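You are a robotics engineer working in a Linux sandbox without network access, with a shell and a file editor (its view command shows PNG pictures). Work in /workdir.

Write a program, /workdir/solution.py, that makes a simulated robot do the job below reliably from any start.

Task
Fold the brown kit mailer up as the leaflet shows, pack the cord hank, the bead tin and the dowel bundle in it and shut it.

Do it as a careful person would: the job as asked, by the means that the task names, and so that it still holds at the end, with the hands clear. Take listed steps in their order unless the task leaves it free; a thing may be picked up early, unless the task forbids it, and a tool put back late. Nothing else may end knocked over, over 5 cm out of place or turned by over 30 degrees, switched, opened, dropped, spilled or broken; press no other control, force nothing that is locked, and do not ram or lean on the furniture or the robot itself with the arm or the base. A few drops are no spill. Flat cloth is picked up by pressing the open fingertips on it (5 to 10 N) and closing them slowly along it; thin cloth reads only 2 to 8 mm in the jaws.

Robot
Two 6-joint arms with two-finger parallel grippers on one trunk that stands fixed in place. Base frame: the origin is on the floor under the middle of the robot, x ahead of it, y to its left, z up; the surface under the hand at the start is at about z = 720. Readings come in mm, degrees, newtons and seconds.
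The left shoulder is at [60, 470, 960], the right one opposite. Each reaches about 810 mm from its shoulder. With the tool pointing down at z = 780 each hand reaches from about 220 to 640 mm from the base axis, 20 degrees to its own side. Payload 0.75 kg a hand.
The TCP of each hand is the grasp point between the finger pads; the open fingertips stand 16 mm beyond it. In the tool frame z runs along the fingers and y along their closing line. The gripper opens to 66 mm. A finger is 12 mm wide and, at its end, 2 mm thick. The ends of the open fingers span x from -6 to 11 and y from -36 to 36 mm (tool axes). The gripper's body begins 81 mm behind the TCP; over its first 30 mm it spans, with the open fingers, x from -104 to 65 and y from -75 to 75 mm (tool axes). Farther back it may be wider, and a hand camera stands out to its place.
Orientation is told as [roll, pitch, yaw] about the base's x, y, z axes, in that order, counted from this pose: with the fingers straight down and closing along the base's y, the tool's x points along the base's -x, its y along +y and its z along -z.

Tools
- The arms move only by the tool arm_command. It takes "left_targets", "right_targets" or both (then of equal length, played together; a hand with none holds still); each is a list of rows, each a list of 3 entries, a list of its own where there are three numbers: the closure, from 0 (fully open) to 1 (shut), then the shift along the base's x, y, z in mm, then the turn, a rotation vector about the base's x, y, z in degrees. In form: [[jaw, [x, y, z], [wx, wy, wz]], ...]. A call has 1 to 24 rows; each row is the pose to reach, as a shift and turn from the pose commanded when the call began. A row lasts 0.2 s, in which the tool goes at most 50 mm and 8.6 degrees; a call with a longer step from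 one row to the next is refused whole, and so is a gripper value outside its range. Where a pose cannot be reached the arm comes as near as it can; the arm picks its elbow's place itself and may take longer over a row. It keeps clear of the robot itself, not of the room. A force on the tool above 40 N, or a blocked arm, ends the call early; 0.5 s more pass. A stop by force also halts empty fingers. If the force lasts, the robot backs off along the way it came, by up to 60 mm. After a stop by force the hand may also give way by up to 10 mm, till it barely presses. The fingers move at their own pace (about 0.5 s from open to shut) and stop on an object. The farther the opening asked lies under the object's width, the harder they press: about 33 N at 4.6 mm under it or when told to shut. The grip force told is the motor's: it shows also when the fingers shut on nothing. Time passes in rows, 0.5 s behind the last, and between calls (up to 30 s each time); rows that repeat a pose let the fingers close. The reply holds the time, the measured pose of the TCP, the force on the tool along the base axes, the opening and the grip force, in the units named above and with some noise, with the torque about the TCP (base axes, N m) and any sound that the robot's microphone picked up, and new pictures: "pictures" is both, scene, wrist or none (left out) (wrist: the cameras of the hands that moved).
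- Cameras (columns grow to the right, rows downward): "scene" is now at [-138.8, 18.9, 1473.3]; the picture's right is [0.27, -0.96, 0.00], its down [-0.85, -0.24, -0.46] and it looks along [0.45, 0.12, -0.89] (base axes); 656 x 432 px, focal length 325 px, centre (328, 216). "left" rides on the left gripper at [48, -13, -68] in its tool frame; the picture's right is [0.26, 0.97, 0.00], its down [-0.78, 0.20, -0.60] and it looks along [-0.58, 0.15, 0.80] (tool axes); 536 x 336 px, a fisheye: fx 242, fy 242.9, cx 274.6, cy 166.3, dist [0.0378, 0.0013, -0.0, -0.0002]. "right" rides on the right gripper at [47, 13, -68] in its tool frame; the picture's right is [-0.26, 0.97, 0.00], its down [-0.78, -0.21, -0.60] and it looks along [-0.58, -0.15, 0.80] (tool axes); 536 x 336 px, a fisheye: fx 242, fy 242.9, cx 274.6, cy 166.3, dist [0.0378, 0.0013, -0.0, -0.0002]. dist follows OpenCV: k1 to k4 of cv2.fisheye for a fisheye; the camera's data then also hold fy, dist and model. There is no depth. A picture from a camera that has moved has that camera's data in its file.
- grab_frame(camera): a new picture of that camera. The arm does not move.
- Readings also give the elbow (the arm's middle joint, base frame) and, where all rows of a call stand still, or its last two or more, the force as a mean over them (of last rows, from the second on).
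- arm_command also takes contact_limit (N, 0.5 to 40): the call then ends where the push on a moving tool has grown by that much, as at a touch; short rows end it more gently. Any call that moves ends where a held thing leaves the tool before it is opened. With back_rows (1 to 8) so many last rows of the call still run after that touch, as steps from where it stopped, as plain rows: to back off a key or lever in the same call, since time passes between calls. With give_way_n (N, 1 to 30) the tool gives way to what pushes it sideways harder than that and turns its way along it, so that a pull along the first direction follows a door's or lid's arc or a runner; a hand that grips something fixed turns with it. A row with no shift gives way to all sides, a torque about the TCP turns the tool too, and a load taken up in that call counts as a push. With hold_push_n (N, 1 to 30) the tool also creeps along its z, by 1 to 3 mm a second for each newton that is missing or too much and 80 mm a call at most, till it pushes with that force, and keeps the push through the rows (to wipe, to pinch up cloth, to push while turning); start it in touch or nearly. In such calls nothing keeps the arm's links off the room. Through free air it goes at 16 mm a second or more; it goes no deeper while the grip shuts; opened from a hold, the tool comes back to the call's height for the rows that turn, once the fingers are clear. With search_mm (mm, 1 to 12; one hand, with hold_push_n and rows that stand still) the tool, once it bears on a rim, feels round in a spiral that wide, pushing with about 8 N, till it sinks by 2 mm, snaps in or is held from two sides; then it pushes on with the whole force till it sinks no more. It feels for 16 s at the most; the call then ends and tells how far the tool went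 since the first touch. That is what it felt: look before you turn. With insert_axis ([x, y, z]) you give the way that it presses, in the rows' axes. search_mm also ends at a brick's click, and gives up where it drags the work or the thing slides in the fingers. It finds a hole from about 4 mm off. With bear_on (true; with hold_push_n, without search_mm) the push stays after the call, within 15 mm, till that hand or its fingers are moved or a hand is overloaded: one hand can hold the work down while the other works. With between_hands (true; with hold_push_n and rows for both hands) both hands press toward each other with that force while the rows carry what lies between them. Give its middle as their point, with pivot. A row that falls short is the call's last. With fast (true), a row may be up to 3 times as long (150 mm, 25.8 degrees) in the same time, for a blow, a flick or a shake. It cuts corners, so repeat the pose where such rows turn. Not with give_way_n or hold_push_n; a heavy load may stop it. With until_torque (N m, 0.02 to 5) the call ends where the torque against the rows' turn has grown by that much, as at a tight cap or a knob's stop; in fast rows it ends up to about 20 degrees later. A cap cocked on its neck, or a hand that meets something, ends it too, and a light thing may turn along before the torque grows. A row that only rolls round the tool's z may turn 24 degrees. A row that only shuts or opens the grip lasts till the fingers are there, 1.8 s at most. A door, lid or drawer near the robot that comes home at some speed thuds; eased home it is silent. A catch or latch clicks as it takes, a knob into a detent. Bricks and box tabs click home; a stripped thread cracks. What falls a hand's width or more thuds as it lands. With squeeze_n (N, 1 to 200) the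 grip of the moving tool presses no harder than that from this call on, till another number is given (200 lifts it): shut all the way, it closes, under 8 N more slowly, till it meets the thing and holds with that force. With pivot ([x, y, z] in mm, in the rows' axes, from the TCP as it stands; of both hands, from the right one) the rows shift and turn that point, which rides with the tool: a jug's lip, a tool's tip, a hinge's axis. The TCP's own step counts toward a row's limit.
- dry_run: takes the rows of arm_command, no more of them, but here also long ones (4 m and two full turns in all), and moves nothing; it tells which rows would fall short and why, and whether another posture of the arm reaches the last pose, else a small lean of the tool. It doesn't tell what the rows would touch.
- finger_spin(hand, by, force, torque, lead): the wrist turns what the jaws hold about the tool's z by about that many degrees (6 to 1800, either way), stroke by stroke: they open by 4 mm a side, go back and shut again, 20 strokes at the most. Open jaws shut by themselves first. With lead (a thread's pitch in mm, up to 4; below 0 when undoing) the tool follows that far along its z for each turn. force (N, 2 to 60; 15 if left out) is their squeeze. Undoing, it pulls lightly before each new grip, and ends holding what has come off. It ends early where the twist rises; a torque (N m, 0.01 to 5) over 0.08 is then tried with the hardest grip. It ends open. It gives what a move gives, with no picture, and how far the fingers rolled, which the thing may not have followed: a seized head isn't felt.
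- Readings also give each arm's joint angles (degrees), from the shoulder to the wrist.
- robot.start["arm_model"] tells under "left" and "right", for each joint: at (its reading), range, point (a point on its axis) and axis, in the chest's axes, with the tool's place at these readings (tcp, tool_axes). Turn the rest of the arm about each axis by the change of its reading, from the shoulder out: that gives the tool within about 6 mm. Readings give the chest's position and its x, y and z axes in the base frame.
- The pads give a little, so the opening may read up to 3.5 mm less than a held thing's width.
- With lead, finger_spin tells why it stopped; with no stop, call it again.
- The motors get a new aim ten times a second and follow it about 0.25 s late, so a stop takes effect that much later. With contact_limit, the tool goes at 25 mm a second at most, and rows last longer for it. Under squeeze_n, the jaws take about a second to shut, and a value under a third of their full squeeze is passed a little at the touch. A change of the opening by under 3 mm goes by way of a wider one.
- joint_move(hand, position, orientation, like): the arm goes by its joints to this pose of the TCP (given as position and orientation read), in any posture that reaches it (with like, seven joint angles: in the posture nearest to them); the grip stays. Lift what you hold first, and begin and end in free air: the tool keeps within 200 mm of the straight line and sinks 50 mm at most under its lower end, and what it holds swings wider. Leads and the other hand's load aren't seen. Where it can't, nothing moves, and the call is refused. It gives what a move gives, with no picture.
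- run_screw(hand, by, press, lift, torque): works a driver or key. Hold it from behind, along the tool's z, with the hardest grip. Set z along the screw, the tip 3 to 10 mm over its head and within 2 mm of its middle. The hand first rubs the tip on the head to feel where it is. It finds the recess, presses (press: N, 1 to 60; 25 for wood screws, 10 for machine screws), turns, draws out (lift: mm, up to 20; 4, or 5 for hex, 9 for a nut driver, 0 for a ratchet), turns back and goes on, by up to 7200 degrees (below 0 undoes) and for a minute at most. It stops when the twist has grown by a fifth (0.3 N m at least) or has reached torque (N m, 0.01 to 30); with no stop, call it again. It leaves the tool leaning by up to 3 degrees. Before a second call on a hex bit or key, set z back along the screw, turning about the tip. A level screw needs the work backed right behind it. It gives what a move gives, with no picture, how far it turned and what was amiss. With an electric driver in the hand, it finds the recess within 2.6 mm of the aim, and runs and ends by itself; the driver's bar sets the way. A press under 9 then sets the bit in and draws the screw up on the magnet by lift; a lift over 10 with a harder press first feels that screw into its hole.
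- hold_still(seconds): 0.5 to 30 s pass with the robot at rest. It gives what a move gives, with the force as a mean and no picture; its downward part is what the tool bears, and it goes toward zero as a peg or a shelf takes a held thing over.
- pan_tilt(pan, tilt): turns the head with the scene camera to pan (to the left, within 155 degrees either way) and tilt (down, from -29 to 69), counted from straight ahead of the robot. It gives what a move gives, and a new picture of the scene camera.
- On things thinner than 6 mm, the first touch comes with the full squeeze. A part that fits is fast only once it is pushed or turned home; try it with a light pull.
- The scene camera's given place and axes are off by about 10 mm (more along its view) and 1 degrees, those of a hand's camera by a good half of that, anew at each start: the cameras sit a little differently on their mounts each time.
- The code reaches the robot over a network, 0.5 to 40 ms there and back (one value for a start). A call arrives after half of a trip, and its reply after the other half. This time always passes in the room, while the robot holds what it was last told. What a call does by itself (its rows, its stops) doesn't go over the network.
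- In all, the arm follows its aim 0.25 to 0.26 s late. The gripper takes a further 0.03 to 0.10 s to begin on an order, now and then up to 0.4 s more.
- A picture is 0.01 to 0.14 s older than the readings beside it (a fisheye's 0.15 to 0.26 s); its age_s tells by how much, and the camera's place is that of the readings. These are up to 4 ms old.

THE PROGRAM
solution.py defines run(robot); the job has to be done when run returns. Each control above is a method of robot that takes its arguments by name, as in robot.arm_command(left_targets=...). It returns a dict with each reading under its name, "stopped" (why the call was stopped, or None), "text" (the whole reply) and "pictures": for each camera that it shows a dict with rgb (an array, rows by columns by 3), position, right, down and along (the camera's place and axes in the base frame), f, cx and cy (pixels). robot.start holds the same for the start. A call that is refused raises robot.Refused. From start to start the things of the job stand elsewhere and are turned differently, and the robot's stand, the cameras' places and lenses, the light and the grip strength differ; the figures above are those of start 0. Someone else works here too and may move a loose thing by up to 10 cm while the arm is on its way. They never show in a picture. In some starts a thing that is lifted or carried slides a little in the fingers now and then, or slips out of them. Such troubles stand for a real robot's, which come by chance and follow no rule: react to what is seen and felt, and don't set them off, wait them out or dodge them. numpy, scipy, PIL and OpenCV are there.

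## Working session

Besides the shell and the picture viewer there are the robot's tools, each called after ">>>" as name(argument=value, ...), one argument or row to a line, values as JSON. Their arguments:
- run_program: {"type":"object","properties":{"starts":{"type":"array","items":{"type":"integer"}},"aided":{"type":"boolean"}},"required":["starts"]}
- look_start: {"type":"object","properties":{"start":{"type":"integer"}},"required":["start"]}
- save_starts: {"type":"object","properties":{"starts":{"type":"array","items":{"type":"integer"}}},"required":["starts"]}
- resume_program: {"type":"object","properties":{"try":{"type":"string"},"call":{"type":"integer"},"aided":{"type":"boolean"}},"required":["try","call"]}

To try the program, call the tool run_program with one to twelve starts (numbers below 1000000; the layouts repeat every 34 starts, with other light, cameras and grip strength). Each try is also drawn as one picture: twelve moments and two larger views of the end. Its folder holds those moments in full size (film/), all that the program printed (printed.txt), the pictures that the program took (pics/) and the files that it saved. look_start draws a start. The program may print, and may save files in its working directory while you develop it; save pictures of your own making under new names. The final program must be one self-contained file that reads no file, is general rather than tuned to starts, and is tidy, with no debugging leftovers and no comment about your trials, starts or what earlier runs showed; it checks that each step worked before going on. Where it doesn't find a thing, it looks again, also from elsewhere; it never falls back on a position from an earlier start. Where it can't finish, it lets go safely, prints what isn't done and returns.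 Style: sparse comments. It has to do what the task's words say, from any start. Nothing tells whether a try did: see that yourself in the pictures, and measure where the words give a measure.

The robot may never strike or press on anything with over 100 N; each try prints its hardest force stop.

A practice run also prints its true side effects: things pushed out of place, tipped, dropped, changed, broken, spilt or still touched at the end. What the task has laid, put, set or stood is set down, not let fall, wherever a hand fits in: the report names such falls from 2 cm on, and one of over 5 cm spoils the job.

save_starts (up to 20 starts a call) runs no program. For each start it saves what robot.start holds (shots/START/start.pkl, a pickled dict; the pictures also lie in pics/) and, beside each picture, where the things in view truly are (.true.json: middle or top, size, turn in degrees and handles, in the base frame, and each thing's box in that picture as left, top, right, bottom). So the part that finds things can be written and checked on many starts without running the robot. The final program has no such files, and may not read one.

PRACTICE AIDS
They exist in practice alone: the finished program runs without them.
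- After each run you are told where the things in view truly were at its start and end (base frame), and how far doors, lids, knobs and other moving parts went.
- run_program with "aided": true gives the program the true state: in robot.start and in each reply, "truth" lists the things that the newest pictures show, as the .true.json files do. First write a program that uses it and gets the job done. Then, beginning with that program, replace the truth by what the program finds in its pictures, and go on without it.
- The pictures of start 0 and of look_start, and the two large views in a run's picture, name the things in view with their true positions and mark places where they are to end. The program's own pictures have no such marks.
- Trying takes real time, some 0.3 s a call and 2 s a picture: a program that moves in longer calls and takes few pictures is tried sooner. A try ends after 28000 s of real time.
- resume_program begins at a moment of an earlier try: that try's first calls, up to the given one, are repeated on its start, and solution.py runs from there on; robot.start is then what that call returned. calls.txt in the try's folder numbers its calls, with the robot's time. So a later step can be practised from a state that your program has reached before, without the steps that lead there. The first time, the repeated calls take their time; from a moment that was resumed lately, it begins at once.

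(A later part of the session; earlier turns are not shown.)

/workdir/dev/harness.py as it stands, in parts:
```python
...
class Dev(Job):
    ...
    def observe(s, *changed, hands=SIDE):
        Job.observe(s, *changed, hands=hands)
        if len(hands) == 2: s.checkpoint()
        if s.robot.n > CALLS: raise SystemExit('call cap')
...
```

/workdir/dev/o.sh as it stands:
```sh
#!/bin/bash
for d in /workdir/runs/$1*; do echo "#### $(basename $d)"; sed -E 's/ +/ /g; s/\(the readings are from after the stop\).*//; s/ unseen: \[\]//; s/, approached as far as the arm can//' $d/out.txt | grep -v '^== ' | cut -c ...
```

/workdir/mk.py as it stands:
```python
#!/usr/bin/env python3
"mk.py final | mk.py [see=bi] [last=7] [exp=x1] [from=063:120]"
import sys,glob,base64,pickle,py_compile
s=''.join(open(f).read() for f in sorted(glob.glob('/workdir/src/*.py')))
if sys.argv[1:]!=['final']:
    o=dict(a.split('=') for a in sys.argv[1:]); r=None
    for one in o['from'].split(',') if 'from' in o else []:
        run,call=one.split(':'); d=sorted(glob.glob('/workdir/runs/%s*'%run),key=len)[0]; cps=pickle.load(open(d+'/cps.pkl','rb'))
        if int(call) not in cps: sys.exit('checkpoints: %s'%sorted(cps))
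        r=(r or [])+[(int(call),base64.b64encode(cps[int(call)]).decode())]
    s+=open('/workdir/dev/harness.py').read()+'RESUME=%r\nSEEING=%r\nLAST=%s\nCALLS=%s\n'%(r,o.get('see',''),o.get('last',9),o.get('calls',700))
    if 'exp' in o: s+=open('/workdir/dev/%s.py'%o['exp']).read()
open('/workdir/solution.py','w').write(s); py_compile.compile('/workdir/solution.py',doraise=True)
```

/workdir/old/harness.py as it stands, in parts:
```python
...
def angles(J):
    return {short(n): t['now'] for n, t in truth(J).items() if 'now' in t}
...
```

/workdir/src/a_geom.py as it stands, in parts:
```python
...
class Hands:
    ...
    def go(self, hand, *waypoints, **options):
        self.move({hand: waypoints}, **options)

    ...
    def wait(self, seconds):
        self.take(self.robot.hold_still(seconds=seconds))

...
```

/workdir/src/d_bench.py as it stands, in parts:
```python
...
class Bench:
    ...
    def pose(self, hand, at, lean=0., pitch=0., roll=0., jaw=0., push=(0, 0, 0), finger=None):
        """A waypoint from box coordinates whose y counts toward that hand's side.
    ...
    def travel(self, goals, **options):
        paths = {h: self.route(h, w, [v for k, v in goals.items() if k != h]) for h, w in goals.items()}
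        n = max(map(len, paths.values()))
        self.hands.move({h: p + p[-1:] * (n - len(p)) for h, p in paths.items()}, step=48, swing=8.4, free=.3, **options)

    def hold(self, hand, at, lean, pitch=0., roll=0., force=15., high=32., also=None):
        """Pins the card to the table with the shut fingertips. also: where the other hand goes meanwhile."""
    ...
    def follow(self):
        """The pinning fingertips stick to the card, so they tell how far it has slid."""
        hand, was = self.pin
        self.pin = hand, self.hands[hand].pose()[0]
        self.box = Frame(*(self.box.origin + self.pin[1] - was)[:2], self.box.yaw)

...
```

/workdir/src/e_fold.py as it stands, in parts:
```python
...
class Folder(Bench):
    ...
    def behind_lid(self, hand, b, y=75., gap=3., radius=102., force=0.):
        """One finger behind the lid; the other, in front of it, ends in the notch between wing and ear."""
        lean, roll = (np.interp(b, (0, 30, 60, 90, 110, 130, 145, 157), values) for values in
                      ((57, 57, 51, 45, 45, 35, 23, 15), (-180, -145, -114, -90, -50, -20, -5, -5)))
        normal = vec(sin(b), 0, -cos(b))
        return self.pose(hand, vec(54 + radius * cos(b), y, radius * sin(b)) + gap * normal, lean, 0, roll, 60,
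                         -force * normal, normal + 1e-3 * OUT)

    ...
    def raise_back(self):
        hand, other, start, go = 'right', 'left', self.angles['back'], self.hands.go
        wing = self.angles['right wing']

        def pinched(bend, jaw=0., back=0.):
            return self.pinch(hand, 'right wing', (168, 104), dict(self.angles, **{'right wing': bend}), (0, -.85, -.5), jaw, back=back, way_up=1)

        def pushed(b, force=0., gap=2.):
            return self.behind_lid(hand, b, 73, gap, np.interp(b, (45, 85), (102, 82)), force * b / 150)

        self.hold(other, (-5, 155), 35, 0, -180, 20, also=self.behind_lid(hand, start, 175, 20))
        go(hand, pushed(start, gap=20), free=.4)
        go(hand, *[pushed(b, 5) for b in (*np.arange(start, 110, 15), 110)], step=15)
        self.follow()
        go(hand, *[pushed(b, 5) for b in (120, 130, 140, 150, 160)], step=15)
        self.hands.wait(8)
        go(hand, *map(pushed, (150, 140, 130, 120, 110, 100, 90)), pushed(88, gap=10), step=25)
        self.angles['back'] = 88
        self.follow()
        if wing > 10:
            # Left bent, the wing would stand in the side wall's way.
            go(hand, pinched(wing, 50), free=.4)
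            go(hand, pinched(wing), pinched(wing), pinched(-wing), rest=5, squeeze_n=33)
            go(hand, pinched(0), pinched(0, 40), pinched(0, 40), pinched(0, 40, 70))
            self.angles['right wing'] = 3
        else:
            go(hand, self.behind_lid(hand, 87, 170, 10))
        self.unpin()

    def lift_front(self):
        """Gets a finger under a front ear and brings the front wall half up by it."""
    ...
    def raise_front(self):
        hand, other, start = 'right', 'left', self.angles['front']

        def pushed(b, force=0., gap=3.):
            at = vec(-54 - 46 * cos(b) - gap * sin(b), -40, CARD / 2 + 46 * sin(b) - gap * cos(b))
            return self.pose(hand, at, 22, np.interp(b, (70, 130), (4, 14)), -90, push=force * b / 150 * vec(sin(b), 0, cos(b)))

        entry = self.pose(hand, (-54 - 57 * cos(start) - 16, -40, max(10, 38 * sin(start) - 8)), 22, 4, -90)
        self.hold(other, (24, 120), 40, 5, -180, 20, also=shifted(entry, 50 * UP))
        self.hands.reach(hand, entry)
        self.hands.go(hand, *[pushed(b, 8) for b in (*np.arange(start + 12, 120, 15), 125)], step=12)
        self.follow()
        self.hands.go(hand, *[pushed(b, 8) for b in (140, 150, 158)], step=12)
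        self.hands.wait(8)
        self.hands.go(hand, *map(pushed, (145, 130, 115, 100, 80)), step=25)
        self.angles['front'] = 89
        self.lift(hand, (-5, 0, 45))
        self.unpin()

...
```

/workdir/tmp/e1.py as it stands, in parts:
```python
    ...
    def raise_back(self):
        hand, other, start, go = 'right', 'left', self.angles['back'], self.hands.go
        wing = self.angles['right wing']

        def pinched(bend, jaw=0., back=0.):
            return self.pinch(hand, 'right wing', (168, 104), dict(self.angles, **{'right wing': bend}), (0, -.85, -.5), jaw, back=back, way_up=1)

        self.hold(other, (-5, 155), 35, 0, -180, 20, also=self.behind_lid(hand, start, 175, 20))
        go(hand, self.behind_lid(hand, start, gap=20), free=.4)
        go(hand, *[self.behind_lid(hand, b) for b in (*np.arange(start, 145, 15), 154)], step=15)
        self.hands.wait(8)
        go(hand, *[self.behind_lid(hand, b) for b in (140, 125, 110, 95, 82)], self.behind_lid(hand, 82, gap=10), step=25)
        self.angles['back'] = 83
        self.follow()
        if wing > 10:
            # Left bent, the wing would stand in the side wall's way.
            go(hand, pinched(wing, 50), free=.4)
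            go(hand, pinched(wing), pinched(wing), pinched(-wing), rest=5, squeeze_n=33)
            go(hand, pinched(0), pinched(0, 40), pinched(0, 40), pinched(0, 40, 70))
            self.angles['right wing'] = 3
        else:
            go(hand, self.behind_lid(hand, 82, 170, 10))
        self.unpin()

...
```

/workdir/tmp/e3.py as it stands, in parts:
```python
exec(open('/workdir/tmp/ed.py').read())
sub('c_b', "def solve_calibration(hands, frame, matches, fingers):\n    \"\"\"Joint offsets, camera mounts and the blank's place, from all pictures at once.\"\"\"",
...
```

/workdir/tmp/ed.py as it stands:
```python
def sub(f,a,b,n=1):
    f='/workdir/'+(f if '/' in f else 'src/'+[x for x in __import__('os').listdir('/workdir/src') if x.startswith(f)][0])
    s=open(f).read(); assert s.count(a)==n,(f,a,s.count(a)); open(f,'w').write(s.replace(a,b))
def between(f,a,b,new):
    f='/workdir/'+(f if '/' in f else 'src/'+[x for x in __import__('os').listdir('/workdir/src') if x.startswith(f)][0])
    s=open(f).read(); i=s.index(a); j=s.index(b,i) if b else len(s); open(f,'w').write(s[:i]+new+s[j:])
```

>>> run_program(
  starts=[7,30,11,0],
  aided=true,
)

```text
start 7: the program ran to its end; ended at 480 s after 230 calls; force stops 1, the hardest at 40 N; side effects: none; picture: runs/072_start7/film.png
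truly, at the start (base frame, mm): brown kit mailer middle [307.0, -37.0, 721.0], turned -80.0 degrees; cord hank middle [456.0, 221.0, 730.0], turned -76.0 degrees; brown kit mailer inside top [311.0, -36.0, 723.0], turned -80.0 degrees; bead tin middle [360.0, 311.0, 730.0], turned 70.0 degrees; dowel bundle middle [448.0, -257.0, 728.0], turned 89.0 degrees; brown kit mailer right outer wall middle [328.0, -157.0, 721.0], turned to -0.0 degrees (shut 90.0, open 0.0); brown kit mailer right wall top middle [334.0, -189.0, 721.0], turned to 0.0 degrees (shut 90.0, open 0.0); brown kit mailer right back ear middle [407.0, -134.0, 721.0], turned to 0.0 degrees (shut 90.0, open 0.0); brown kit mailer right front ear middle [246.0, -163.0, 721.0], turned to -0.0 degrees (shut 90.0, open 0.0); brown kit mailer right inner wall middle [339.0, -220.0, 721.0], turned to 0.0 degrees (shut 90.0, open 0.0); brown kit mailer back wall middle [388.0, -22.0, 721.0], turned to -0.0 degrees (shut 90.0, open 0.0); brown kit mailer front wall middle [225.0, -51.0, 721.0], turned to 0.0 degrees (shut 90.0, open 0.0); brown kit mailer right lid wing middle [487.0, -109.0, 721.0], turned to 0.0 degrees (shut 90.0, open 0.0); brown kit mailer lid middle [469.0, -8.0, 721.0], turned to -0.0 degrees (shut 90.0, open 0.0); brown kit mailer left wall top middle [280.0, 116.0, 721.0], turned to 0.0 degrees (shut 90.0, open 0.0); brown kit mailer left inner wall middle [274.0, 147.0, 721.0], turned to 0.0 degrees (shut 90.0, open 0.0)
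truly, at the end (base frame, mm): brown kit mailer middle [407.0, -25.0, 721.0], turned -92.0 degrees; cord hank middle [458.0, 253.0, 730.0], turned 0.0 degrees; brown kit mailer inside top [411.0, -25.0, 723.0], turned -92.0 degrees; bead tin middle [360.0, 311.0, 730.0], turned 70.0 degrees; dowel bundle middle [447.0, -295.0, 728.0], turned -1.0 degrees; brown kit mailer left lid wing middle [468.0, 77.0, 831.0], turned to 0.2 degrees (shut 90.0, open 0.0); brown kit mailer right lid wing middle [462.0, -130.0, 832.0], turned to -1.9 degrees (shut 90.0, open 0.0); brown kit mailer left front ear middle [378.0, 68.0, 751.0], turned to 85.0 degrees (shut 90.0, open 0.0); brown kit mailer right front ear middle [371.0, -117.0, 750.0], turned to 81.3 degrees (shut 90.0, open 0.0); brown kit mailer tuck flap middle [456.0, -26.0, 908.0], turned to 0.1 degrees (shut 90.0, open 0.0); brown kit mailer right inner wall middle [401.0, -209.0, 733.0], turned to 21.0 degrees (shut 90.0, open 0.0); brown kit mailer left back ear middle [446.0, 69.0, 753.0], turned to 78.2 degrees (shut 90.0, open 0.0); brown kit mailer right back ear middle [439.0, -121.0, 753.0], turned to 76.5 degrees (shut 90.0, open 0.0); brown kit mailer left wall top middle [412.0, 130.0, 722.0], turned to 0.9 degrees (shut 90.0, open 0.0); brown kit mailer right wall top middle [402.0, -179.0, 722.0], turned to 1.8 degrees (shut 90.0, open 0.0); brown kit mailer left outer wall middle [411.0, 98.0, 722.0], turned to 0.4 degrees (shut 90.0, open 0.0)
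truly, parts that move: brown kit mailer right outer wall turns from 90 (shut) to 0 (open) degrees: -0 at the start, -0 to 0.9 on the way, 0 at the end; brown kit mailer right wall top turns from 90 (shut) to 0 (open) degrees: 0 at the start, -0.5 to 15.4 on the way, 1.8 at the end; brown kit mailer right back ear turns from 90 (shut) to 0 (open) degrees: 0 at the start, -25.8 to 135.7 on the way, 76.5 at the end; brown kit mailer right front ear turns from 90 (shut) to 0 (open) degrees: -0 at the start, -53.4 to 143.4 on the way, 81.3 at the end; brown kit mailer right inner wall turns from 90 (shut) to 0 (open) degrees: 0 at the start, 0 to 49 on the way, 21 at the end; brown kit mailer back wall turns from 90 (shut) to 0 (open) degrees: -0 at the start, -0 to 88.9 on the way, 80.5 at the end; brown kit mailer front wall turns from 90 (shut) to 0 (open) degrees: 0 at the start, 0 to 155.1 on the way, 86.6 at the end; brown kit mailer right lid wing turns from 90 (shut) to 0 (open) degrees: 0 at the start, -13 to 34 on the way, -1.9 at the end

start 30: the program ran to its end; ended at 507 s after 232 calls; force stops 2, the hardest at 40 N; side effects: none; picture: runs/072_start30/film.png
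truly, at the start (base frame, mm): brown kit mailer middle [300.0, 156.0, 721.0], turned -123.0 degrees; cord hank middle [501.0, 425.0, 730.0], turned 30.0 degrees; brown kit mailer inside top [303.0, 154.0, 723.0], turned -123.0 degrees; bead tin middle [509.0, 316.0, 730.0], turned -41.0 degrees; dowel bundle middle [479.0, -193.0, 728.0], turned 166.0 degrees; yellow cord peg middle [327.0, 467.0, 730.0], turned -90.0 degrees; green cord peg middle [492.0, 518.0, 730.0], turned -90.0 degrees; green swag cord middle [422.0, 560.0, 725.0]; brown kit mailer left inner wall middle [402.0, 313.0, 721.0], turned to 0.0 degrees (shut 90.0, open 0.0); brown kit mailer left wall top middle [384.0, 286.0, 721.0], turned to 0.0 degrees (shut 90.0, open 0.0); yellow cord peg middle [327.0, 603.0, 730.0], turned -90.0 degrees; brown kit mailer left front ear middle [294.0, 296.0, 721.0], turned to -0.0 degrees (shut 90.0, open 0.0); yellow swag cord middle [239.0, 535.0, 724.0]; brown kit mailer left outer wall middle [367.0, 259.0, 721.0], turned to -0.0 degrees (shut 90.0, open 0.0); green cord peg middle [492.0, 602.0, 730.0], turned -90.0 degrees; brown kit mailer right back ear middle [307.0, 17.0, 721.0], turned to 0.0 degrees (shut 90.0, open 0.0)
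truly, at the end (base frame, mm): brown kit mailer middle [401.0, 25.0, 721.0], turned -88.0 degrees; cord hank middle [501.0, 425.0, 730.0], turned 30.0 degrees; brown kit mailer inside top [405.0, 25.0, 723.0], turned -88.0 degrees; bead tin middle [509.0, 316.0, 730.0], turned -41.0 degrees; dowel bundle middle [519.0, -221.0, 728.0], turned -136.0 degrees; brown kit mailer left lid wing middle [454.0, 130.0, 831.0], turned to 0.3 degrees (shut 90.0, open 0.0); brown kit mailer right lid wing middle [463.0, -76.0, 832.0], turned to -2.2 degrees (shut 90.0, open 0.0); brown kit mailer left front ear middle [360.0, 117.0, 753.0], turned to 80.6 degrees (shut 90.0, open 0.0); brown kit mailer right front ear middle [368.0, -70.0, 753.0], turned to 81.2 degrees (shut 90.0, open 0.0); brown kit mailer tuck flap middle [449.0, 27.0, 908.0], turned to 0.2 degrees (shut 90.0, open 0.0); brown kit mailer right inner wall middle [409.0, -160.0, 733.0], turned to 22.7 degrees (shut 90.0, open 0.0); brown kit mailer left back ear middle [432.0, 120.0, 752.0], turned to 79.3 degrees (shut 90.0, open 0.0); brown kit mailer right back ear middle [440.0, -69.0, 752.0], turned to 77.6 degrees (shut 90.0, open 0.0); brown kit mailer left wall top middle [394.0, 179.0, 722.0], turned to 1.0 degrees (shut 90.0, open 0.0); brown kit mailer left outer wall middle [396.0, 147.0, 722.0], turned to 0.0 degrees (shut 90.0, open 0.0); brown kit mailer right wall top middle [407.0, -130.0, 722.0], turned to -0.2 degrees (shut 90.0, open 0.0)
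truly, parts that move: brown kit mailer left inner wall turns from 90 (shut) to 0 (open) degrees: 0 at the start, 0 to 0.6 on the way, 0.5 at the end; brown kit mailer left wall top turns from 90 (shut) to 0 (open) degrees: 0 at the start, -0.5 to 2.1 on the way, 1 at the end; brown kit mailer left front ear turns from 90 (shut) to 0 (open) degrees: -0 at the start, -18 to 142.5 on the way, 80.6 at the end; brown kit mailer left outer wall turns from 90 (shut) to 0 (open) degrees: -0 at the start, -3 to 0.5 on the way, 0 at the end; brown kit mailer right back ear turns from 90 (shut) to 0 (open) degrees: 0 at the start, -27.8 to 137.6 on the way, 77.6 at the end; brown kit mailer left back ear turns from 90 (shut) to 0 (open) degrees: 0 at the start, -27.8 to 140.5 on the way, 79.3 at the end; brown kit mailer front wall turns from 90 (shut) to 0 (open) degrees: 0 at the start, 0 to 144.9 on the way, 78.2 at the end; brown kit mailer back wall turns from 90 (shut) to 0 (open) degrees: -0 at the start, -0 to 89.2 on the way, 80.9 at the end

start 11: the program ran to its end; ended at 524 s after 244 calls; force stops 2, the hardest at 40 N; side effects: none; picture: runs/072_start11/film.png
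truly, at the start (base frame, mm): brown kit mailer middle [282.0, 123.0, 721.0], turned -98.0 degrees; cord hank middle [538.0, 281.0, 730.0], turned -85.0 degrees; brown kit mailer inside top [286.0, 123.0, 723.0], turned -98.0 degrees; bead tin middle [443.0, 304.0, 730.0], turned -135.0 degrees; dowel bundle middle [408.0, -199.0, 728.0], turned 103.0 degrees; brown kit mailer right inner wall middle [257.0, -62.0, 721.0], turned to 0.0 degrees (shut 90.0, open 0.0); brown kit mailer right wall top middle [262.0, -30.0, 721.0], turned to 0.0 degrees (shut 90.0, open 0.0); brown kit mailer right outer wall middle [266.0, 2.0, 721.0], turned to -0.0 degrees (shut 90.0, open 0.0); brown kit mailer right back ear middle [348.0, 0.0, 721.0], turned to 0.0 degrees (shut 90.0, open 0.0); brown kit mailer right front ear middle [186.0, 21.0, 721.0], turned to -0.0 degrees (shut 90.0, open 0.0); brown kit mailer right lid wing middle [432.0, -1.0, 721.0], turned to 0.0 degrees (shut 90.0, open 0.0); brown kit mailer back wall middle [364.0, 112.0, 721.0], turned to -0.0 degrees (shut 90.0, open 0.0); yellow cord peg middle [327.0, 417.0, 730.0], turned -90.0 degrees; brown kit mailer front wall middle [200.0, 134.0, 721.0], turned to 0.0 degrees (shut 90.0, open 0.0); green cord peg middle [492.0, 468.0, 730.0], turned -90.0 degrees; green swag cord middle [422.0, 510.0, 725.0]
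truly, at the end (base frame, mm): brown kit mailer middle [403.0, 42.0, 721.0], turned -88.0 degrees; cord hank middle [538.0, 281.0, 730.0], turned -85.0 degrees; brown kit mailer inside top [407.0, 42.0, 723.0], turned -88.0 degrees; bead tin middle [443.0, 304.0, 730.0], turned -135.0 degrees; dowel bundle middle [414.0, -228.0, 728.0], turned -179.0 degrees; brown kit mailer right inner wall middle [407.0, -61.0, 787.0], turned to 64.2 degrees (shut 90.0, open 0.0); brown kit mailer right wall top middle [408.0, -86.0, 771.0], turned to 37.8 degrees (shut 90.0, open 0.0); brown kit mailer left front ear middle [363.0, 132.0, 754.0], turned to 85.4 degrees (shut 90.0, open 0.0); brown kit mailer left lid wing middle [464.0, 147.0, 831.0], turned to 0.2 degrees (shut 90.0, open 0.0); brown kit mailer right lid wing middle [472.0, -59.0, 831.0], turned to -2.0 degrees (shut 90.0, open 0.0); brown kit mailer right front ear middle [369.0, -54.0, 754.0], turned to 78.8 degrees (shut 90.0, open 0.0); brown kit mailer right outer wall middle [407.0, -69.0, 745.0], turned to 53.0 degrees (shut 90.0, open 0.0); brown kit mailer tuck flap middle [465.0, 44.0, 908.0], turned to 0.1 degrees (shut 90.0, open 0.0); brown kit mailer left back ear middle [437.0, 139.0, 753.0], turned to 75.6 degrees (shut 90.0, open 0.0); brown kit mailer front wall middle [343.0, 39.0, 750.0], turned to 77.3 degrees (shut 90.0, open 0.0); brown kit mailer left outer wall middle [399.0, 164.0, 722.0], turned to 0.8 degrees (shut 90.0, open 0.0)
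truly, parts that move: brown kit mailer right inner wall turns from 90 (shut) to 0 (open) degrees: 0 at the start, 0 to 114.5 on the way, 64.2 at the end; brown kit mailer right wall top turns from 90 (shut) to 0 (open) degrees: 0 at the start, -0.4 to 67.8 on the way, 37.8 at the end; brown kit mailer right outer wall turns from 90 (shut) to 0 (open) degrees: -0 at the start, -2.2 to 94.9 on the way, 53 at the end; brown kit mailer right back ear turns from 90 (shut) to 0 (open) degrees: 0 at the start, -27.8 to 141.2 on the way, 79.7 at the end; brown kit mailer right front ear turns from 90 (shut) to 0 (open) degrees: -0 at the start, -17.4 to 139.2 on the way, 78.8 at the end; brown kit mailer right lid wing turns from 90 (shut) to 0 (open) degrees: 0 at the start, -13.1 to 34.1 on the way, -2 at the end; brown kit mailer back wall turns from 90 (shut) to 0 (open) degrees: -0 at the start, -0 to 89.3 on the way, 77.6 at the end; brown kit mailer front wall turns from 90 (shut) to 0 (open) degrees: 0 at the start, 0 to 144.2 on the way, 77.3 at the end

start 0: the program ran to its end; ended at 516 s after 244 calls; force stops 2, the hardest at 40 N; side effects: none; picture: runs/072_start0/film.png
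truly, at the start (base frame, mm): brown kit mailer middle [267.0, 48.0, 721.0], turned -91.0 degrees; cord hank middle [363.0, 245.0, 730.0], turned 143.0 degrees; brown kit mailer inside top [271.0, 48.0, 723.0], turned -91.0 degrees; bead tin middle [518.0, 270.0, 730.0], turned -143.0 degrees; dowel bundle middle [355.0, -247.0, 728.0], turned 6.0 degrees; brown kit mailer right lid wing middle [430.0, -59.0, 721.0], turned to 0.0 degrees (shut 90.0, open 0.0); brown kit mailer right back ear middle [347.0, -68.0, 721.0], turned to 0.0 degrees (shut 90.0, open 0.0); brown kit mailer right wall top middle [264.0, -107.0, 721.0], turned to 0.0 degrees (shut 90.0, open 0.0); brown kit mailer right inner wall middle [263.0, -139.0, 721.0], turned to 0.0 degrees (shut 90.0, open 0.0); brown kit mailer right outer wall middle [265.0, -75.0, 721.0], turned to -0.0 degrees (shut 90.0, open 0.0); brown kit mailer lid middle [432.0, 44.0, 721.0], turned to -0.0 degrees (shut 90.0, open 0.0); brown kit mailer back wall middle [351.0, 46.0, 721.0], turned to -0.0 degrees (shut 90.0, open 0.0); brown kit mailer tuck flap middle [510.0, 43.0, 721.0], turned to -0.0 degrees (shut 90.0, open 0.0); yellow cord peg middle [327.0, 367.0, 730.0], turned -90.0 degrees; brown kit mailer right front ear middle [183.0, -64.0, 721.0], turned to -0.0 degrees (shut 90.0, open 0.0); brown kit mailer left inner wall middle [271.0, 234.0, 721.0], turned to 0.0 degrees (shut 90.0, open 0.0)
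truly, at the end (base frame, mm): brown kit mailer middle [410.0, 44.0, 721.0], turned -93.0 degrees; cord hank middle [360.0, 302.0, 730.0], turned -179.0 degrees; brown kit mailer inside top [414.0, 43.0, 723.0], turned -93.0 degrees; bead tin middle [518.0, 270.0, 730.0], turned -143.0 degrees; dowel bundle middle [353.0, -218.0, 728.0], turned 5.0 degrees; brown kit mailer right inner wall middle [404.0, -59.0, 787.0], turned to 60.3 degrees (shut 90.0, open 0.0); brown kit mailer right wall top middle [403.0, -85.0, 771.0], turned to 41.3 degrees (shut 90.0, open 0.0); brown kit mailer right lid wing middle [462.0, -63.0, 831.0], turned to -2.0 degrees (shut 90.0, open 0.0); brown kit mailer left front ear middle [379.0, 139.0, 753.0], turned to 80.2 degrees (shut 90.0, open 0.0); brown kit mailer left lid wing middle [472.0, 144.0, 831.0], turned to 0.2 degrees (shut 90.0, open 0.0); brown kit mailer right front ear middle [369.0, -47.0, 753.0], turned to 84.1 degrees (shut 90.0, open 0.0); brown kit mailer tuck flap middle [457.0, 41.0, 908.0], turned to 0.1 degrees (shut 90.0, open 0.0); brown kit mailer right outer wall middle [403.0, -67.0, 745.0], turned to 52.2 degrees (shut 90.0, open 0.0); brown kit mailer right back ear middle [440.0, -52.0, 753.0], turned to 79.4 degrees (shut 90.0, open 0.0); brown kit mailer front wall middle [351.0, 47.0, 750.0], turned to 80.6 degrees (shut 90.0, open 0.0); brown kit mailer left back ear middle [451.0, 137.0, 753.0], turned to 77.0 degrees (shut 90.0, open 0.0)
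truly, parts that move: brown kit mailer right lid wing turns from 90 (shut) to 0 (open) degrees: 0 at the start, -12.9 to 19.3 on the way, -2 at the end; brown kit mailer right back ear turns from 90 (shut) to 0 (open) degrees: 0 at the start, -26.8 to 139.4 on the way, 79.4 at the end; brown kit mailer right wall top turns from 90 (shut) to 0 (open) degrees: 0 at the start, -0.4 to 72.9 on the way, 41.3 at the end; brown kit mailer right inner wall turns from 90 (shut) to 0 (open) degrees: 0 at the start, 0 to 107.3 on the way, 60.3 at the end; brown kit mailer right outer wall turns from 90 (shut) to 0 (open) degrees: -0 at the start, -0 to 93.6 on the way, 52.2 at the end; brown kit mailer lid turns from 90 (shut) to 0 (open) degrees: -0 at the start, -0.1 to 21.1 on the way, 16.6 at the end; brown kit mailer back wall turns from 90 (shut) to 0 (open) degrees: -0 at the start, -0 to 89.2 on the way, 80.5 at the end; brown kit mailer tuck flap turns from 90 (shut) to 0 (open) degrees: -0 at the start, -0 to 0.2 on the way, 0.1 at the end
```

```bash
cd /workdir; dev/o.sh 072 170
```

```text
#### 072_start0
calibrated [275.1 46.9 -1.3] shift [ 8.1 -1.1 -0.3]
 20 place cord hank [371.1 243.9 142.7]
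 38 true [302.1 23.9 -0.3]
PRINT lift the lid: a flap slid off the right fingertip
 52 true [303.1 22.9 -0.3] B=-0 Lid=0 rW=11
 65 true [303.1 22.9 0.7] B=34 Lid=8 rW=13
 75 true [400.1 21.9 -0.3]
 91 true [400.1 21.9 -1.3] B=88 Lid=12 lBE=-11 rBE=-11 rW=-2 unseen: ['B']
112 true [401.1 23.9 0.7] F=49 B=80 Lid=16 rFE=21
 !! 121 ['raise_front:996', 'raise_walls:1405'] ['stopped in row 4 (right hand): the force on the tool passed its limit at 40 N 
PRINT raise the front wall: stopped in row 4 (right hand): the force on the tool passed its limit at 40 N 
127 true [413.1 27.9 4.7] F=75 lFE=-0 rFE=1
 !! 135 ['raise_front:996', 'raise_walls:1405'] ['stopped in row 4 (right hand): the force on the tool passed its limit at 40 N 
PRINT raise the front wall: stopped in row 4 (right hand): the force on the tool passed its limit at 40 N 
141 true [424.1 30.9 8.7] F=81 lFE=-3 rFE=-3
150 true [401.1 23.9 3.7]
172 true [401.1 23.9 3.7] F=77 B=81 rFE=84 rBE=79
192 true [401.1 23.9 3.7] F=78 B=83 lFE=80 lBE=77
208 true [402.1 22.9 2.7] rO=0 rT=1 rI=16
224 true [403.1 22.9 2.7] rO=51 rT=38 rI=18
244 true [418.1 42.9 -3.3] F=81 rO=52 rT=41 rI=60
GAVE UP call cap
#### 072_start11
calibrated [287.7 123.3 -8.3] shift [ 5.7 0.3 -0.3]
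 20 place dowel bundle [ 413.7 -198.7 102.7]
 40 true [309.7 25.3 0.7]
 64 true [311.7 23.3 0.7] B=34 Lid=8 rW=14
 74 true [400.7 21.3 -0.3]
 90 true [400.7 21.3 -0.3] B=88 Lid=13 lBE=-12 rBE=-12 rW=-2 unseen: ['B']
113 true [402.7 22.3 1.7] F=48 B=81 rFE=22
 !! 121 ['raise_front:996', 'raise_walls:1405'] ['stopped in row 4 (right hand): the force on the tool passed its limit at 40 N 
PRINT raise the front wall: stopped in row 4 (right hand): the force on the tool passed its limit at 40 N 
126 true [414.7 23.3 4.7] F=75 lFE=-1 rFE=1
 !! 134 ['raise_front:996', 'raise_walls:1405'] ['stopped in row 4 (right hand): the force on the tool passed its limit at 40 N 
PRINT raise the front wall: stopped in row 4 (right hand): the force on the tool passed its limit at 40 N 
140 true [436.7 29.3 12.7] F=81 lFE=-3 rFE=-2
149 true [397.7 22.3 3.7]
170 true [397.7 22.3 3.7] F=78 B=81 rFE=79 rBE=80
192 true [398.7 22.3 2.7] F=78 B=75 lFE=86 lBE=76
210 true [398.7 22.3 3.7] rO=0 rT=2 rI=15
226 true [398.7 22.3 3.7] F=76 rO=51 rT=35 rI=18
244 true [408.7 42.3 1.7] rO=53 rT=38 rI=64
GAVE UP call cap
#### 072_start30
calibrated [299.1 157.4 -32.7] shift [-0.9 0.4 0.3]
 22 place dowel bundle [ 478.1 -192.6 166.3]
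PRINT move the dowel bundle out of the way: the dowel bundle is not in the fingers
 30 true [299.1 157.4 -32.7]
 31 place dowel bundle [475.1 -97.6 170.3]
 33 place dowel bundle [475.1 -97.6 170.3]
 53 true [302.1 44.4 -5.7]
 63 true [307.1 24.4 -0.7]
 89 true [309.1 22.4 -0.7] B=33 Lid=8 rW=15
 99 true [401.1 21.4 -0.7]
115 true [399.1 21.4 -0.7] B=88 Lid=15 lBE=-12 rBE=-12 rW=-2 unseen: ['B']
136 true [402.1 22.4 0.3] F=43 B=80 rFE=21
 !! 145 ['raise_front:996', 'raise_walls:1405'] ['stopped in row 4 (right hand): the force on the tool passed its limit at 40 N 
PRINT raise the front wall: stopped in row 4 (right hand): the force on the tool passed its limit at 40 N 
151 true [417.1 26.4 6.3] F=75 lFE=-0 rFE=0
 !! 159 ['raise_front:996', 'raise_walls:1405'] ['stopped in row 4 (right hand): the force on the tool passed its limit at 40 N 
PRINT raise the front wall: stopped in row 4 (right hand): the force on the tool passed its limit at 40 N 
164 true [438.1 32.4 13.3] F=81 lFE=-4 rFE=-2
173 true [400.1 25.4 2.3]
195 true [399.1 26.4 2.3] F=78 B=81 rFE=81 rBE=78
215 true [399.1 25.4 2.3] F=78 B=81 lFE=81 lBE=79
232 true [400.1 25.4 2.3] rO=0 rT=-0 rI=23
GAVE UP call cap
#### 072_start7
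calibrated [309.1 -33. 10.6] shift [2.1 4. 0.6]
 21 place dowel bundle [ 450.1 -253. 89.6]
 31 place cord hank [458.1 225. -75.4]
 52 true [310.1 -23. 1.6]
 78 true [311.1 -23. 1.6] B=34 Lid=8 rW=14
 88 true [399.1 -21. 0.6]
104 true [399.1 -21. 0.6] B=88 Lid=15 lBE=-11 rBE=-11 rW=-2 unseen: ['B']
127 true [399.1 -21. 0.6] F=46 B=83 rFE=22
 !! 136 ['raise_front:996', 'raise_walls:1405'] ['stopped in row 4 (right hand): the force on the tool passed its limit at 40 N 
PRINT raise the front wall: stopped in row 4 (right hand): the force on the tool passed its limit at 40 N 
142 true [437.1 -21. 3.6] F=76 lFE=-0 rFE=-1
159 true [442.1 -19. 5.6] F=92 lFE=-26 rFE=-26
168 true [409.1 -21. -1.4] F=87
190 true [409.1 -21. -1.4] F=86 B=81 rFE=81 rBE=77
211 true [409.1 -22. -1.4] F=87 B=80 lFE=85 lBE=78
230 true [409.1 -21. -1.4] rO=0 rT=2 rI=21
GAVE UP call cap
```

```bash
cd /workdir; python3 dev/lg.py 072_start0 79 141 'B|F|Lid|.FE|.BE' | grep 'raise_back\|raise_front\|withdraw\|hold' | cut -c1-210; sed -n 994,998p solution.py; python3 dev/lg.py 072_start7 130 159 'B|F|Lid|.FE|.BE' | grep 'raise_back\|raise_front\|withdraw\|hold' | cut -c1-210
```

```text
79 hold:700 L(-5 155 2.8)e(-0 0 -0)f(3 -3 19)g0 box 392 23 722 0/0
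80 raise_back:939 R(128 -59 59.4)e(-2 1 -1)f(-10 -6 5)g60 box 392 23 722 0/0 B=33
81 raise_back:940 R(-1 -84 63.1)e(-6 2 -1)f(8 4 -4)g61 box 392 23 722 -1/0 lFE=1 Lid=4
82 raise_back:942 R(-19 -98 28.2)e(6 3 6)f(-3 -6 13)g61 box 392 23 721 -1/0 lBE=-7 lFE=1 rBE=-7
83 raise_back:943 L(-5 155 2.6)e(-0 1 -0)f(2 -3 23)g0 R(-22 -98 24.1)e(3 3 2)f(-1 -3 9)g61 box 392 23 721 -1/0 lBE=-27 lFE=1 rBE=-27
84 raise_back:944 R(38 -74 81.7)e(1 -1 -1)f(-8 -5 3)g60 box 392 23 722 -1/0 B=89 lBE=-11 lFE=1 Lid=21 rBE=-11
85 raise_back:949 R(46 -103 112.6)e(1 0 -2)f(7 5 -7)g50 box 392 23 722 -1/0 lBE=-11 lFE=1 Lid=21 rBE=-11
86 raise_back:950 R(58 -105 115.1)e(3 -2 -0)f(-8 -3 2)g2 box 392 23 723 -1/1 lBE=-11 lFE=1 Lid=12 rBE=-11
87 raise_back:951 R(47 -166 149.8)e(1 -1 -0)f(7 4 -7)g40 box 392 23 722 -1/0 lBE=-11 lFE=1 rBE=-11
94 hold:699 L(-22 20 9.2)e(0 0 -1)f(-5 5 4)g0 box 392 23 722 -1/0 B=83 lBE=-11 lFE=1 Lid=15 rFE=1
95 hold:700 L(-22 21 3.5)e(0 1 1)f(4 -2 20)g0 box 391 23 721 -1/0 B=83 lBE=-11 lFE=1 Lid=15 rFE=1
116 hold:699 L(25 120 10.5)e(1 -0 1)f(-4 3 5)g0 box 393 25 721 1/0 B=80 F=49 lBE=-11 lFE=1 Lid=16 rFE=21
117 hold:700 L(24 120 3.5)e(-0 0 0)f(6 -6 20)g0 box 393 25 721 1/0 B=80 F=49 lBE=-11 lFE=1 Lid=16 rFE=21
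118 raise_front:993 R(-109 37 17.5)e(-1 -3 -3)f(-4 -9 3)g0 box 393 25 721 1/0 B=80 F=49 lBE=-11 lFE=1 Lid=16 rFE=21
119 raise_front:993 R(-107 42 21.2)e(0 2 1)f(-5 -10 3)g0 box 393 25 721 1/0 B=80 F=49 lBE=-11 lFE=1 Lid=16 rFE=21
120 raise_front:994 R(-23 35 39.0)e(8 -5 -2)f(-10 -10 5)g0 box 394 25 722 1/1 B=80 F=134 lBE=-11 lFE=-1 Lid=16 rFE=3
121 raise_front:996 R(-10 40 34.0)e(3 -0 13)f(4 6 4)g0 box 403 29 721 4/0 B=80 F=141 lBE=-11 lFE=-10 Lid=16 rFE=-10 stopped in row 4 (right hand): the force on the tool passed its limit at 40 N (the readings ar
122 withdraw:749 R(-24 20 95.1)e(-2 -1 -5)f(7 12 -5)g0 box 405 29 721 5/0 B=80 F=75 lBE=-11 Lid=16
123 withdraw:749 L(20 159 60.9)e(-2 2 -4)f(7 -3 -7)g0 box 405 29 721 5/0 B=80 F=75 lBE=-11 Lid=16
131 hold:699 L(22 120 8.3)e(-2 -0 -2)f(-6 3 4)g0 box 405 29 721 5/0 B=80 F=75 lBE=-11 Lid=16 rFE=1
132 hold:700 L(24 119 2.8)e(-0 -1 -0)f(5 -3 23)g0 box 405 29 721 5/0 B=80 F=75 lBE=-11 Lid=16 rFE=1
133 raise_front:993 R(-86 39 27.2)e(-1 -1 -1)f(1 1 3)g0 box 405 29 721 5/0 B=80 F=75 lBE=-11 Lid=16 rFE=1
134 raise_front:994 R(-18 29 38.3)e(12 -11 -3)f(-13 -9 8)g0 box 405 29 721 5/0 B=80 F=138 lBE=-11 lFE=-4 Lid=16 rFE=-2
135 raise_front:996 R(-8 39 33.7)e(4 -1 12)f(6 7 4)g0 box 413 32 721 7/0 B=80 F=144 lBE=-11 lFE=-16 Lid=16 rFE=-17 stopped in row 4 (right hand): the force on the tool passed its limit at 40 N (the readings are
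136 withdraw:749 R(-21 18 95.1)e(-1 -3 -5)f(10 11 -6)g0 box 417 32 721 9/0 B=80 F=81 lBE=-11 lFE=-3 Lid=16
137 withdraw:749 L(20 156 60.8)e(-2 0 -3)f(4 -5 -7)g0 box 416 32 721 9/0 B=80 F=81 lBE=-11 lFE=-3 Lid=16
        self.hands.go(hand, *[pushed(b, 8) for b in (*np.arange(start + 12, 120, 15), 125)], step=12)
        self.follow()
        self.hands.go(hand, *[pushed(b, 8) for b in (140, 150, 158)], step=12)
        self.hands.wait(8)
        self.hands.go(hand, *map(pushed, (145, 130, 115, 100, 80)), step=25)
131 hold:699 L(24 120 9.7)e(0 0 -0)f(-6 5 4)g0 box 397 -25 721 0/0 B=83 F=46 lBE=-11 Lid=15 rFE=22
132 hold:700 L(25 120 1.9)e(1 0 -1)f(5 -2 23)g0 box 397 -25 721 0/0 B=83 F=46 lBE=-11 Lid=15 rFE=22
133 raise_front:993 R(-113 40 19.2)e(-3 -0 -0)f(-3 -8 5)g0 box 397 -25 721 0/0 B=83 F=46 lBE=-11 Lid=15 rFE=22
134 raise_front:993 R(-109 41 20.3)e(1 1 1)f(-5 -8 3)g0 box 397 -25 721 0/0 B=83 F=46 lBE=-11 Lid=15 rFE=22
135 raise_front:994 R(-24 35 38.1)e(6 -5 -3)f(-10 -6 5)g0 box 398 -25 722 0/1 B=83 F=135 lBE=-11 lFE=-1 Lid=15 rFE=3
136 raise_front:996 R(-13 41 33.3)e(-0 1 12)f(2 2 4)g0 box 407 -22 721 2/0 B=83 F=142 lBE=-11 lFE=-12 Lid=15 rFE=-12 stopped in row 4 (right hand): the force on the tool passed its limit at 40 N (the readings a
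137 withdraw:749 R(-27 22 94.1)e(-1 -1 -5)f(7 9 -6)g0 box 435 -26 721 2/0 B=82 F=76 lBE=-11 Lid=16 rFE=-1
138 withdraw:749 L(21 158 59.9)e(-3 -0 -4)f(7 -5 -7)g0 box 435 -25 722 3/0 B=82 F=76 lBE=-11 Lid=16 rFE=-1
146 hold:699 L(21 119 7.7)e(-3 -1 -2)f(-6 5 4)g0 box 435 -25 722 3/0 B=82 F=76 lBE=-11 Lid=16 rFE=-1
147 hold:700 L(23 120 1.8)e(-1 -0 -1)f(7 -5 20)g0 box 435 -25 721 3/0 B=82 F=76 lBE=-11 Lid=16 rFE=-1
148 raise_front:993 R(-87 38 27.4)e(-2 -2 -1)f(-1 -1 4)g0 box 435 -25 721 3/0 B=82 F=76 lBE=-11 Lid=16 rFE=-1
149 raise_front:993 R(-85 40 26.7)e(-1 0 -2)f(-5 -6 4)g0 box 435 -25 721 3/0 B=82 F=77 lBE=-11 Lid=16 rFE=-1
150 raise_front:994 R(-20 32 38.8)e(11 -8 -2)f(-11 -7 6)g0 box 435 -25 721 3/0 B=82 F=138 lBE=-11 lFE=-3 Lid=16 rFE=-2
151 raise_front:996 R(-11 43 32.7)e(1 3 11)f(-17 -14 24)g0 box 440 -23 721 5/0 B=82 F=145 lBE=-11 lFE=-14 Lid=16 rFE=-14
152 raise_front:997 L(24 122 1.6)e(0 2 -1)f(4 -3 22)g0 R(-7 43 25.4)e(5 3 4)f(-8 -4 16)g0 box 440 -23 721 5/0 B=82 F=155 lBE=-11 lFE=-53 Lid=16 rFE=-53
153 raise_front:998 R(-63 40 44.4)e(2 -0 -2)f(9 9 -6)g0 box 440 -23 721 5/0 B=82 F=92 lBE=-11 lFE=-26 Lid=16 rFE=-26
154 raise_front:1000 R(-68 41 90.1)e(2 1 -1)f(8 8 -4)g0 box 440 -23 721 5/0 B=82 F=92 lBE=-11 lFE=-26 Lid=16 rFE=-26
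```

```bash
cd /workdir; python3 - <<'E'
exec(open('/workdir/tmp/ed.py').read())
sub('e',"""        go(hand, *[pushed(b, 5) for b in (*np.arange(start, 110, 15), 110)], step=15)
        self.follow()
        go(hand, *[pushed(b, 5) for b in (120, 130, 140, 150, 160)], step=15)
        self.hands.wait(8)
        go(hand, *map(pushed, (150, 140, 130, 120, 110, 100, 90)), pushed(88, gap=10), step=25)
        self.angles['back'] = 88""","""        go(hand, *[pushed(b, 3) for b in (*np.arange(start, 110, 15), 110, 120, 130, 140, 147)], step=15)
        self.hands.wait(30)
        go(hand, *map(pushed, (140, 130, 120, 110, 100, 90, 82)), pushed(82, gap=10), step=25)
        self.angles['back'] = 84""")
sub('e',"go(hand, self.behind_lid(hand, 87, 170, 10))","go(hand, self.behind_lid(hand, 82, 170, 10))")
sub('e',"""        self.hands.go(hand, *[pushed(b, 8) for b in (*np.arange(start + 12, 120, 15), 125)], step=12)
        self.follow()
        self.hands.go(hand, *[pushed(b, 8) for b in (140, 150, 158)], step=12)
        self.hands.wait(8)
        self.hands.go(hand, *map(pushed, (145, 130, 115, 100, 80)), step=25)
        self.angles['front'] = 89""","""        self.hands.go(hand, *[pushed(b, 4) for b in (*np.arange(start + 12, 136, 15), 145)], step=12)
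        self.hands.wait(30)
        self.hands.go(hand, *map(pushed, (135, 120, 105, 90, 75)), step=25)
        self.angles['front'] = 86""")
sub('e',"self.hold(other, (24, 120), 40, 5, -180, 20,","self.hold(other, (16, 120), 40, 5, -180, 20,")
E
cat > dev/x31.py <<'E'
def main(J):
    H=J.hands
    if J.angles['back']<60:
        J.raise_back(); J.travel({'left':J.pose('left',(-22,20,60),40,5,-180)})
        for t in (1,10,30): H.wait(t)
        J.observe('back','lid','right wing')
        J.lift_front(); J.observe('front','right front ear'); J.raise_front()
        for t in (1,10,30): H.wait(t)
        J.observe('front')
    else:
        hand,other='right','left'
        J.hold(other,(-22,20),40,5,-180,17,also=J.behind_lid(hand,78,175,20))
        H.go(hand,J.behind_lid(hand,78,73,20,82),free=.4)
        for top,t in ((90,.5),(100,.5),(100,30),(106,30)):
            H.go(hand,J.behind_lid(hand,80,73,2,82),J.behind_lid(hand,top,73,2,82,1),step=10); H.wait(t)
            H.go(hand,J.behind_lid(hand,78,73,12,82),step=10); H.wait(15)
E
./mk.py exp=x31 from=071_start7:88,071_start7:184
```

```text
(no output)
```

>>> resume_program(
  try="071_start7",
  call=88,
  aided=true,
)

```text
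start 7: the program ran to its end; ended at 428 s after 62 calls; force stops 0; side effects: none; picture: runs/073_start7/film.png
truly, at the start (base frame, mm): brown kit mailer middle [307.0, -37.0, 721.0], turned -80.0 degrees; cord hank middle [456.0, 221.0, 730.0], turned -76.0 degrees; brown kit mailer inside top [311.0, -36.0, 723.0], turned -80.0 degrees; bead tin middle [360.0, 311.0, 730.0], turned 70.0 degrees; dowel bundle middle [448.0, -257.0, 728.0], turned 89.0 degrees; brown kit mailer right outer wall middle [328.0, -157.0, 721.0], turned to -0.0 degrees (shut 90.0, open 0.0); brown kit mailer right wall top middle [334.0, -189.0, 721.0], turned to 0.0 degrees (shut 90.0, open 0.0); brown kit mailer right back ear middle [407.0, -134.0, 721.0], turned to 0.0 degrees (shut 90.0, open 0.0); brown kit mailer right front ear middle [246.0, -163.0, 721.0], turned to -0.0 degrees (shut 90.0, open 0.0); brown kit mailer right inner wall middle [339.0, -220.0, 721.0], turned to 0.0 degrees (shut 90.0, open 0.0); brown kit mailer back wall middle [388.0, -22.0, 721.0], turned to -0.0 degrees (shut 90.0, open 0.0); brown kit mailer front wall middle [225.0, -51.0, 721.0], turned to 0.0 degrees (shut 90.0, open 0.0); brown kit mailer right lid wing middle [487.0, -109.0, 721.0], turned to 0.0 degrees (shut 90.0, open 0.0); brown kit mailer lid middle [469.0, -8.0, 721.0], turned to -0.0 degrees (shut 90.0, open 0.0); brown kit mailer left wall top middle [280.0, 116.0, 721.0], turned to 0.0 degrees (shut 90.0, open 0.0); brown kit mailer left inner wall middle [274.0, 147.0, 721.0], turned to 0.0 degrees (shut 90.0, open 0.0)
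truly, at the end (base frame, mm): brown kit mailer middle [401.0, -24.0, 722.0], turned -89.0 degrees; cord hank middle [456.0, 256.0, 730.0], turned 1.0 degrees; brown kit mailer inside top [405.0, -24.0, 723.0], turned -89.0 degrees; bead tin middle [360.0, 311.0, 730.0], turned 70.0 degrees; dowel bundle middle [445.0, -295.0, 728.0], turned -1.0 degrees; brown kit mailer left front ear middle [340.0, 89.0, 749.0], turned to -8.3 degrees (shut 90.0, open 0.0); brown kit mailer right front ear middle [347.0, -138.0, 749.0], turned to -1.9 degrees (shut 90.0, open 0.0); brown kit mailer left lid wing middle [468.0, 81.0, 832.0], turned to 0.2 degrees (shut 90.0, open 0.0); brown kit mailer right lid wing middle [473.0, -126.0, 831.0], turned to -1.8 degrees (shut 90.0, open 0.0); brown kit mailer left wall top middle [398.0, 131.0, 722.0], turned to 1.3 degrees (shut 90.0, open 0.0); brown kit mailer right wall top middle [404.0, -178.0, 722.0], turned to 1.3 degrees (shut 90.0, open 0.0); brown kit mailer left outer wall middle [399.0, 99.0, 721.0], turned to -0.0 degrees (shut 90.0, open 0.0); brown kit mailer left inner wall middle [398.0, 163.0, 722.0], turned to 0.4 degrees (shut 90.0, open 0.0); brown kit mailer right outer wall middle [403.0, -146.0, 721.0], turned to -0.0 degrees (shut 90.0, open 0.0); brown kit mailer right inner wall middle [404.0, -210.0, 723.0], turned to 1.2 degrees (shut 90.0, open 0.0); brown kit mailer tuck flap middle [480.0, -22.0, 908.0], turned to 0.1 degrees (shut 90.0, open 0.0)
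truly, parts that move: brown kit mailer right outer wall turns from 90 (shut) to 0 (open) degrees: -0 at the start, -0 to 0.1 on the way, -0 at the end; brown kit mailer right wall top turns from 90 (shut) to 0 (open) degrees: 0 at the start, -0.4 to 1.3 on the way, 1.3 at the end; brown kit mailer right back ear turns from 90 (shut) to 0 (open) degrees: 0 at the start, -17.6 to 0 on the way, -6.4 at the end; brown kit mailer right front ear turns from 90 (shut) to 0 (open) degrees: -0 at the start, -21.1 to 41.7 on the way, -1.9 at the end; brown kit mailer right inner wall turns from 90 (shut) to 0 (open) degrees: 0 at the start, 0 to 1.2 on the way, 1.2 at the end; brown kit mailer back wall turns from 90 (shut) to 0 (open) degrees: -0 at the start, -0 to 95.4 on the way, 81.9 at the end; brown kit mailer front wall turns from 90 (shut) to 0 (open) degrees: 0 at the start, 0 to 145.4 on the way, 86.8 at the end; brown kit mailer right lid wing turns from 90 (shut) to 0 (open) degrees: 0 at the start, -13 to 32.6 on the way, -1.8 at the end
```

>>> resume_program(
  try="071_start7",
  call=184,
  aided=true,
)

```text
start 7: the program ran to its end; ended at 545 s after 22 calls; force stops 0; side effects: kit box left front ear is still touched; picture: runs/074_start7/film.png
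truly, at the start (base frame, mm): brown kit mailer middle [307.0, -37.0, 721.0], turned -80.0 degrees; cord hank middle [456.0, 221.0, 730.0], turned -76.0 degrees; brown kit mailer inside top [311.0, -36.0, 723.0], turned -80.0 degrees; bead tin middle [360.0, 311.0, 730.0], turned 70.0 degrees; dowel bundle middle [448.0, -257.0, 728.0], turned 89.0 degrees; brown kit mailer right outer wall middle [328.0, -157.0, 721.0], turned to -0.0 degrees (shut 90.0, open 0.0); brown kit mailer right wall top middle [334.0, -189.0, 721.0], turned to 0.0 degrees (shut 90.0, open 0.0); brown kit mailer right back ear middle [407.0, -134.0, 721.0], turned to 0.0 degrees (shut 90.0, open 0.0); brown kit mailer right front ear middle [246.0, -163.0, 721.0], turned to -0.0 degrees (shut 90.0, open 0.0); brown kit mailer right inner wall middle [339.0, -220.0, 721.0], turned to 0.0 degrees (shut 90.0, open 0.0); brown kit mailer back wall middle [388.0, -22.0, 721.0], turned to -0.0 degrees (shut 90.0, open 0.0); brown kit mailer front wall middle [225.0, -51.0, 721.0], turned to 0.0 degrees (shut 90.0, open 0.0); brown kit mailer right lid wing middle [487.0, -109.0, 721.0], turned to 0.0 degrees (shut 90.0, open 0.0); brown kit mailer lid middle [469.0, -8.0, 721.0], turned to -0.0 degrees (shut 90.0, open 0.0); brown kit mailer left wall top middle [280.0, 116.0, 721.0], turned to 0.0 degrees (shut 90.0, open 0.0); brown kit mailer left inner wall middle [274.0, 147.0, 721.0], turned to 0.0 degrees (shut 90.0, open 0.0)
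truly, at the end (base frame, mm): brown kit mailer middle [393.0, -22.0, 725.0], turned -93.0 degrees; cord hank middle [456.0, 256.0, 730.0], turned 1.0 degrees; brown kit mailer inside top [397.0, -22.0, 726.0], turned -93.0 degrees; bead tin middle [360.0, 311.0, 730.0], turned 70.0 degrees; dowel bundle middle [445.0, -295.0, 728.0], turned -1.0 degrees; brown kit mailer right lid wing middle [441.0, -124.0, 838.0], turned to -1.4 degrees (shut 90.0, open 0.0); brown kit mailer front wall middle [340.0, -19.0, 753.0], turned to 92.2 degrees (shut 90.0, open 0.0); brown kit mailer right back ear middle [423.0, -118.0, 758.0], turned to 77.5 degrees (shut 90.0, open 0.0); brown kit mailer left front ear middle [368.0, 76.0, 748.0], turned to 74.7 degrees (shut 90.0, open 0.0); brown kit mailer back wall middle [451.0, -24.0, 754.0], turned to 83.3 degrees (shut 90.0, open 0.0); brown kit mailer left back ear middle [432.0, 72.0, 752.0], turned to 77.4 degrees (shut 90.0, open 0.0); brown kit mailer lid middle [445.0, -21.0, 834.0], turned to 16.2 degrees (shut 90.0, open 0.0); brown kit mailer left outer wall middle [399.0, 100.0, 721.0], turned to 2.1 degrees (shut 90.0, open 0.0); brown kit mailer right front ear middle [359.0, -113.0, 755.0], turned to 81.5 degrees (shut 90.0, open 0.0); brown kit mailer right outer wall middle [387.0, -145.0, 729.0], turned to -0.0 degrees (shut 90.0, open 0.0); brown kit mailer left wall top middle [400.0, 132.0, 722.0], turned to 1.0 degrees (shut 90.0, open 0.0)
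truly, parts that move: brown kit mailer right outer wall turns from 90 (shut) to 0 (open) degrees: -0 at the start, -0 to 0.8 on the way, -0 at the end; brown kit mailer right wall top turns from 90 (shut) to 0 (open) degrees: 0 at the start, -0.4 to 1.3 on the way, 1 at the end; brown kit mailer right back ear turns from 90 (shut) to 0 (open) degrees: 0 at the start, -8.4 to 137.7 on the way, 77.5 at the end; brown kit mailer right front ear turns from 90 (shut) to 0 (open) degrees: -0 at the start, -33.7 to 144.1 on the way, 81.5 at the end; brown kit mailer right inner wall turns from 90 (shut) to 0 (open) degrees: 0 at the start, 0 to 1.3 on the way, 1.2 at the end; brown kit mailer back wall turns from 90 (shut) to 0 (open) degrees: -0 at the start, -0 to 92.2 on the way, 83.3 at the end; brown kit mailer front wall turns from 90 (shut) to 0 (open) degrees: 0 at the start, 0 to 149.8 on the way, 92.2 at the end; brown kit mailer right lid wing turns from 90 (shut) to 0 (open) degrees: 0 at the start, -12.3 to 13 on the way, -1.4 at the end
```

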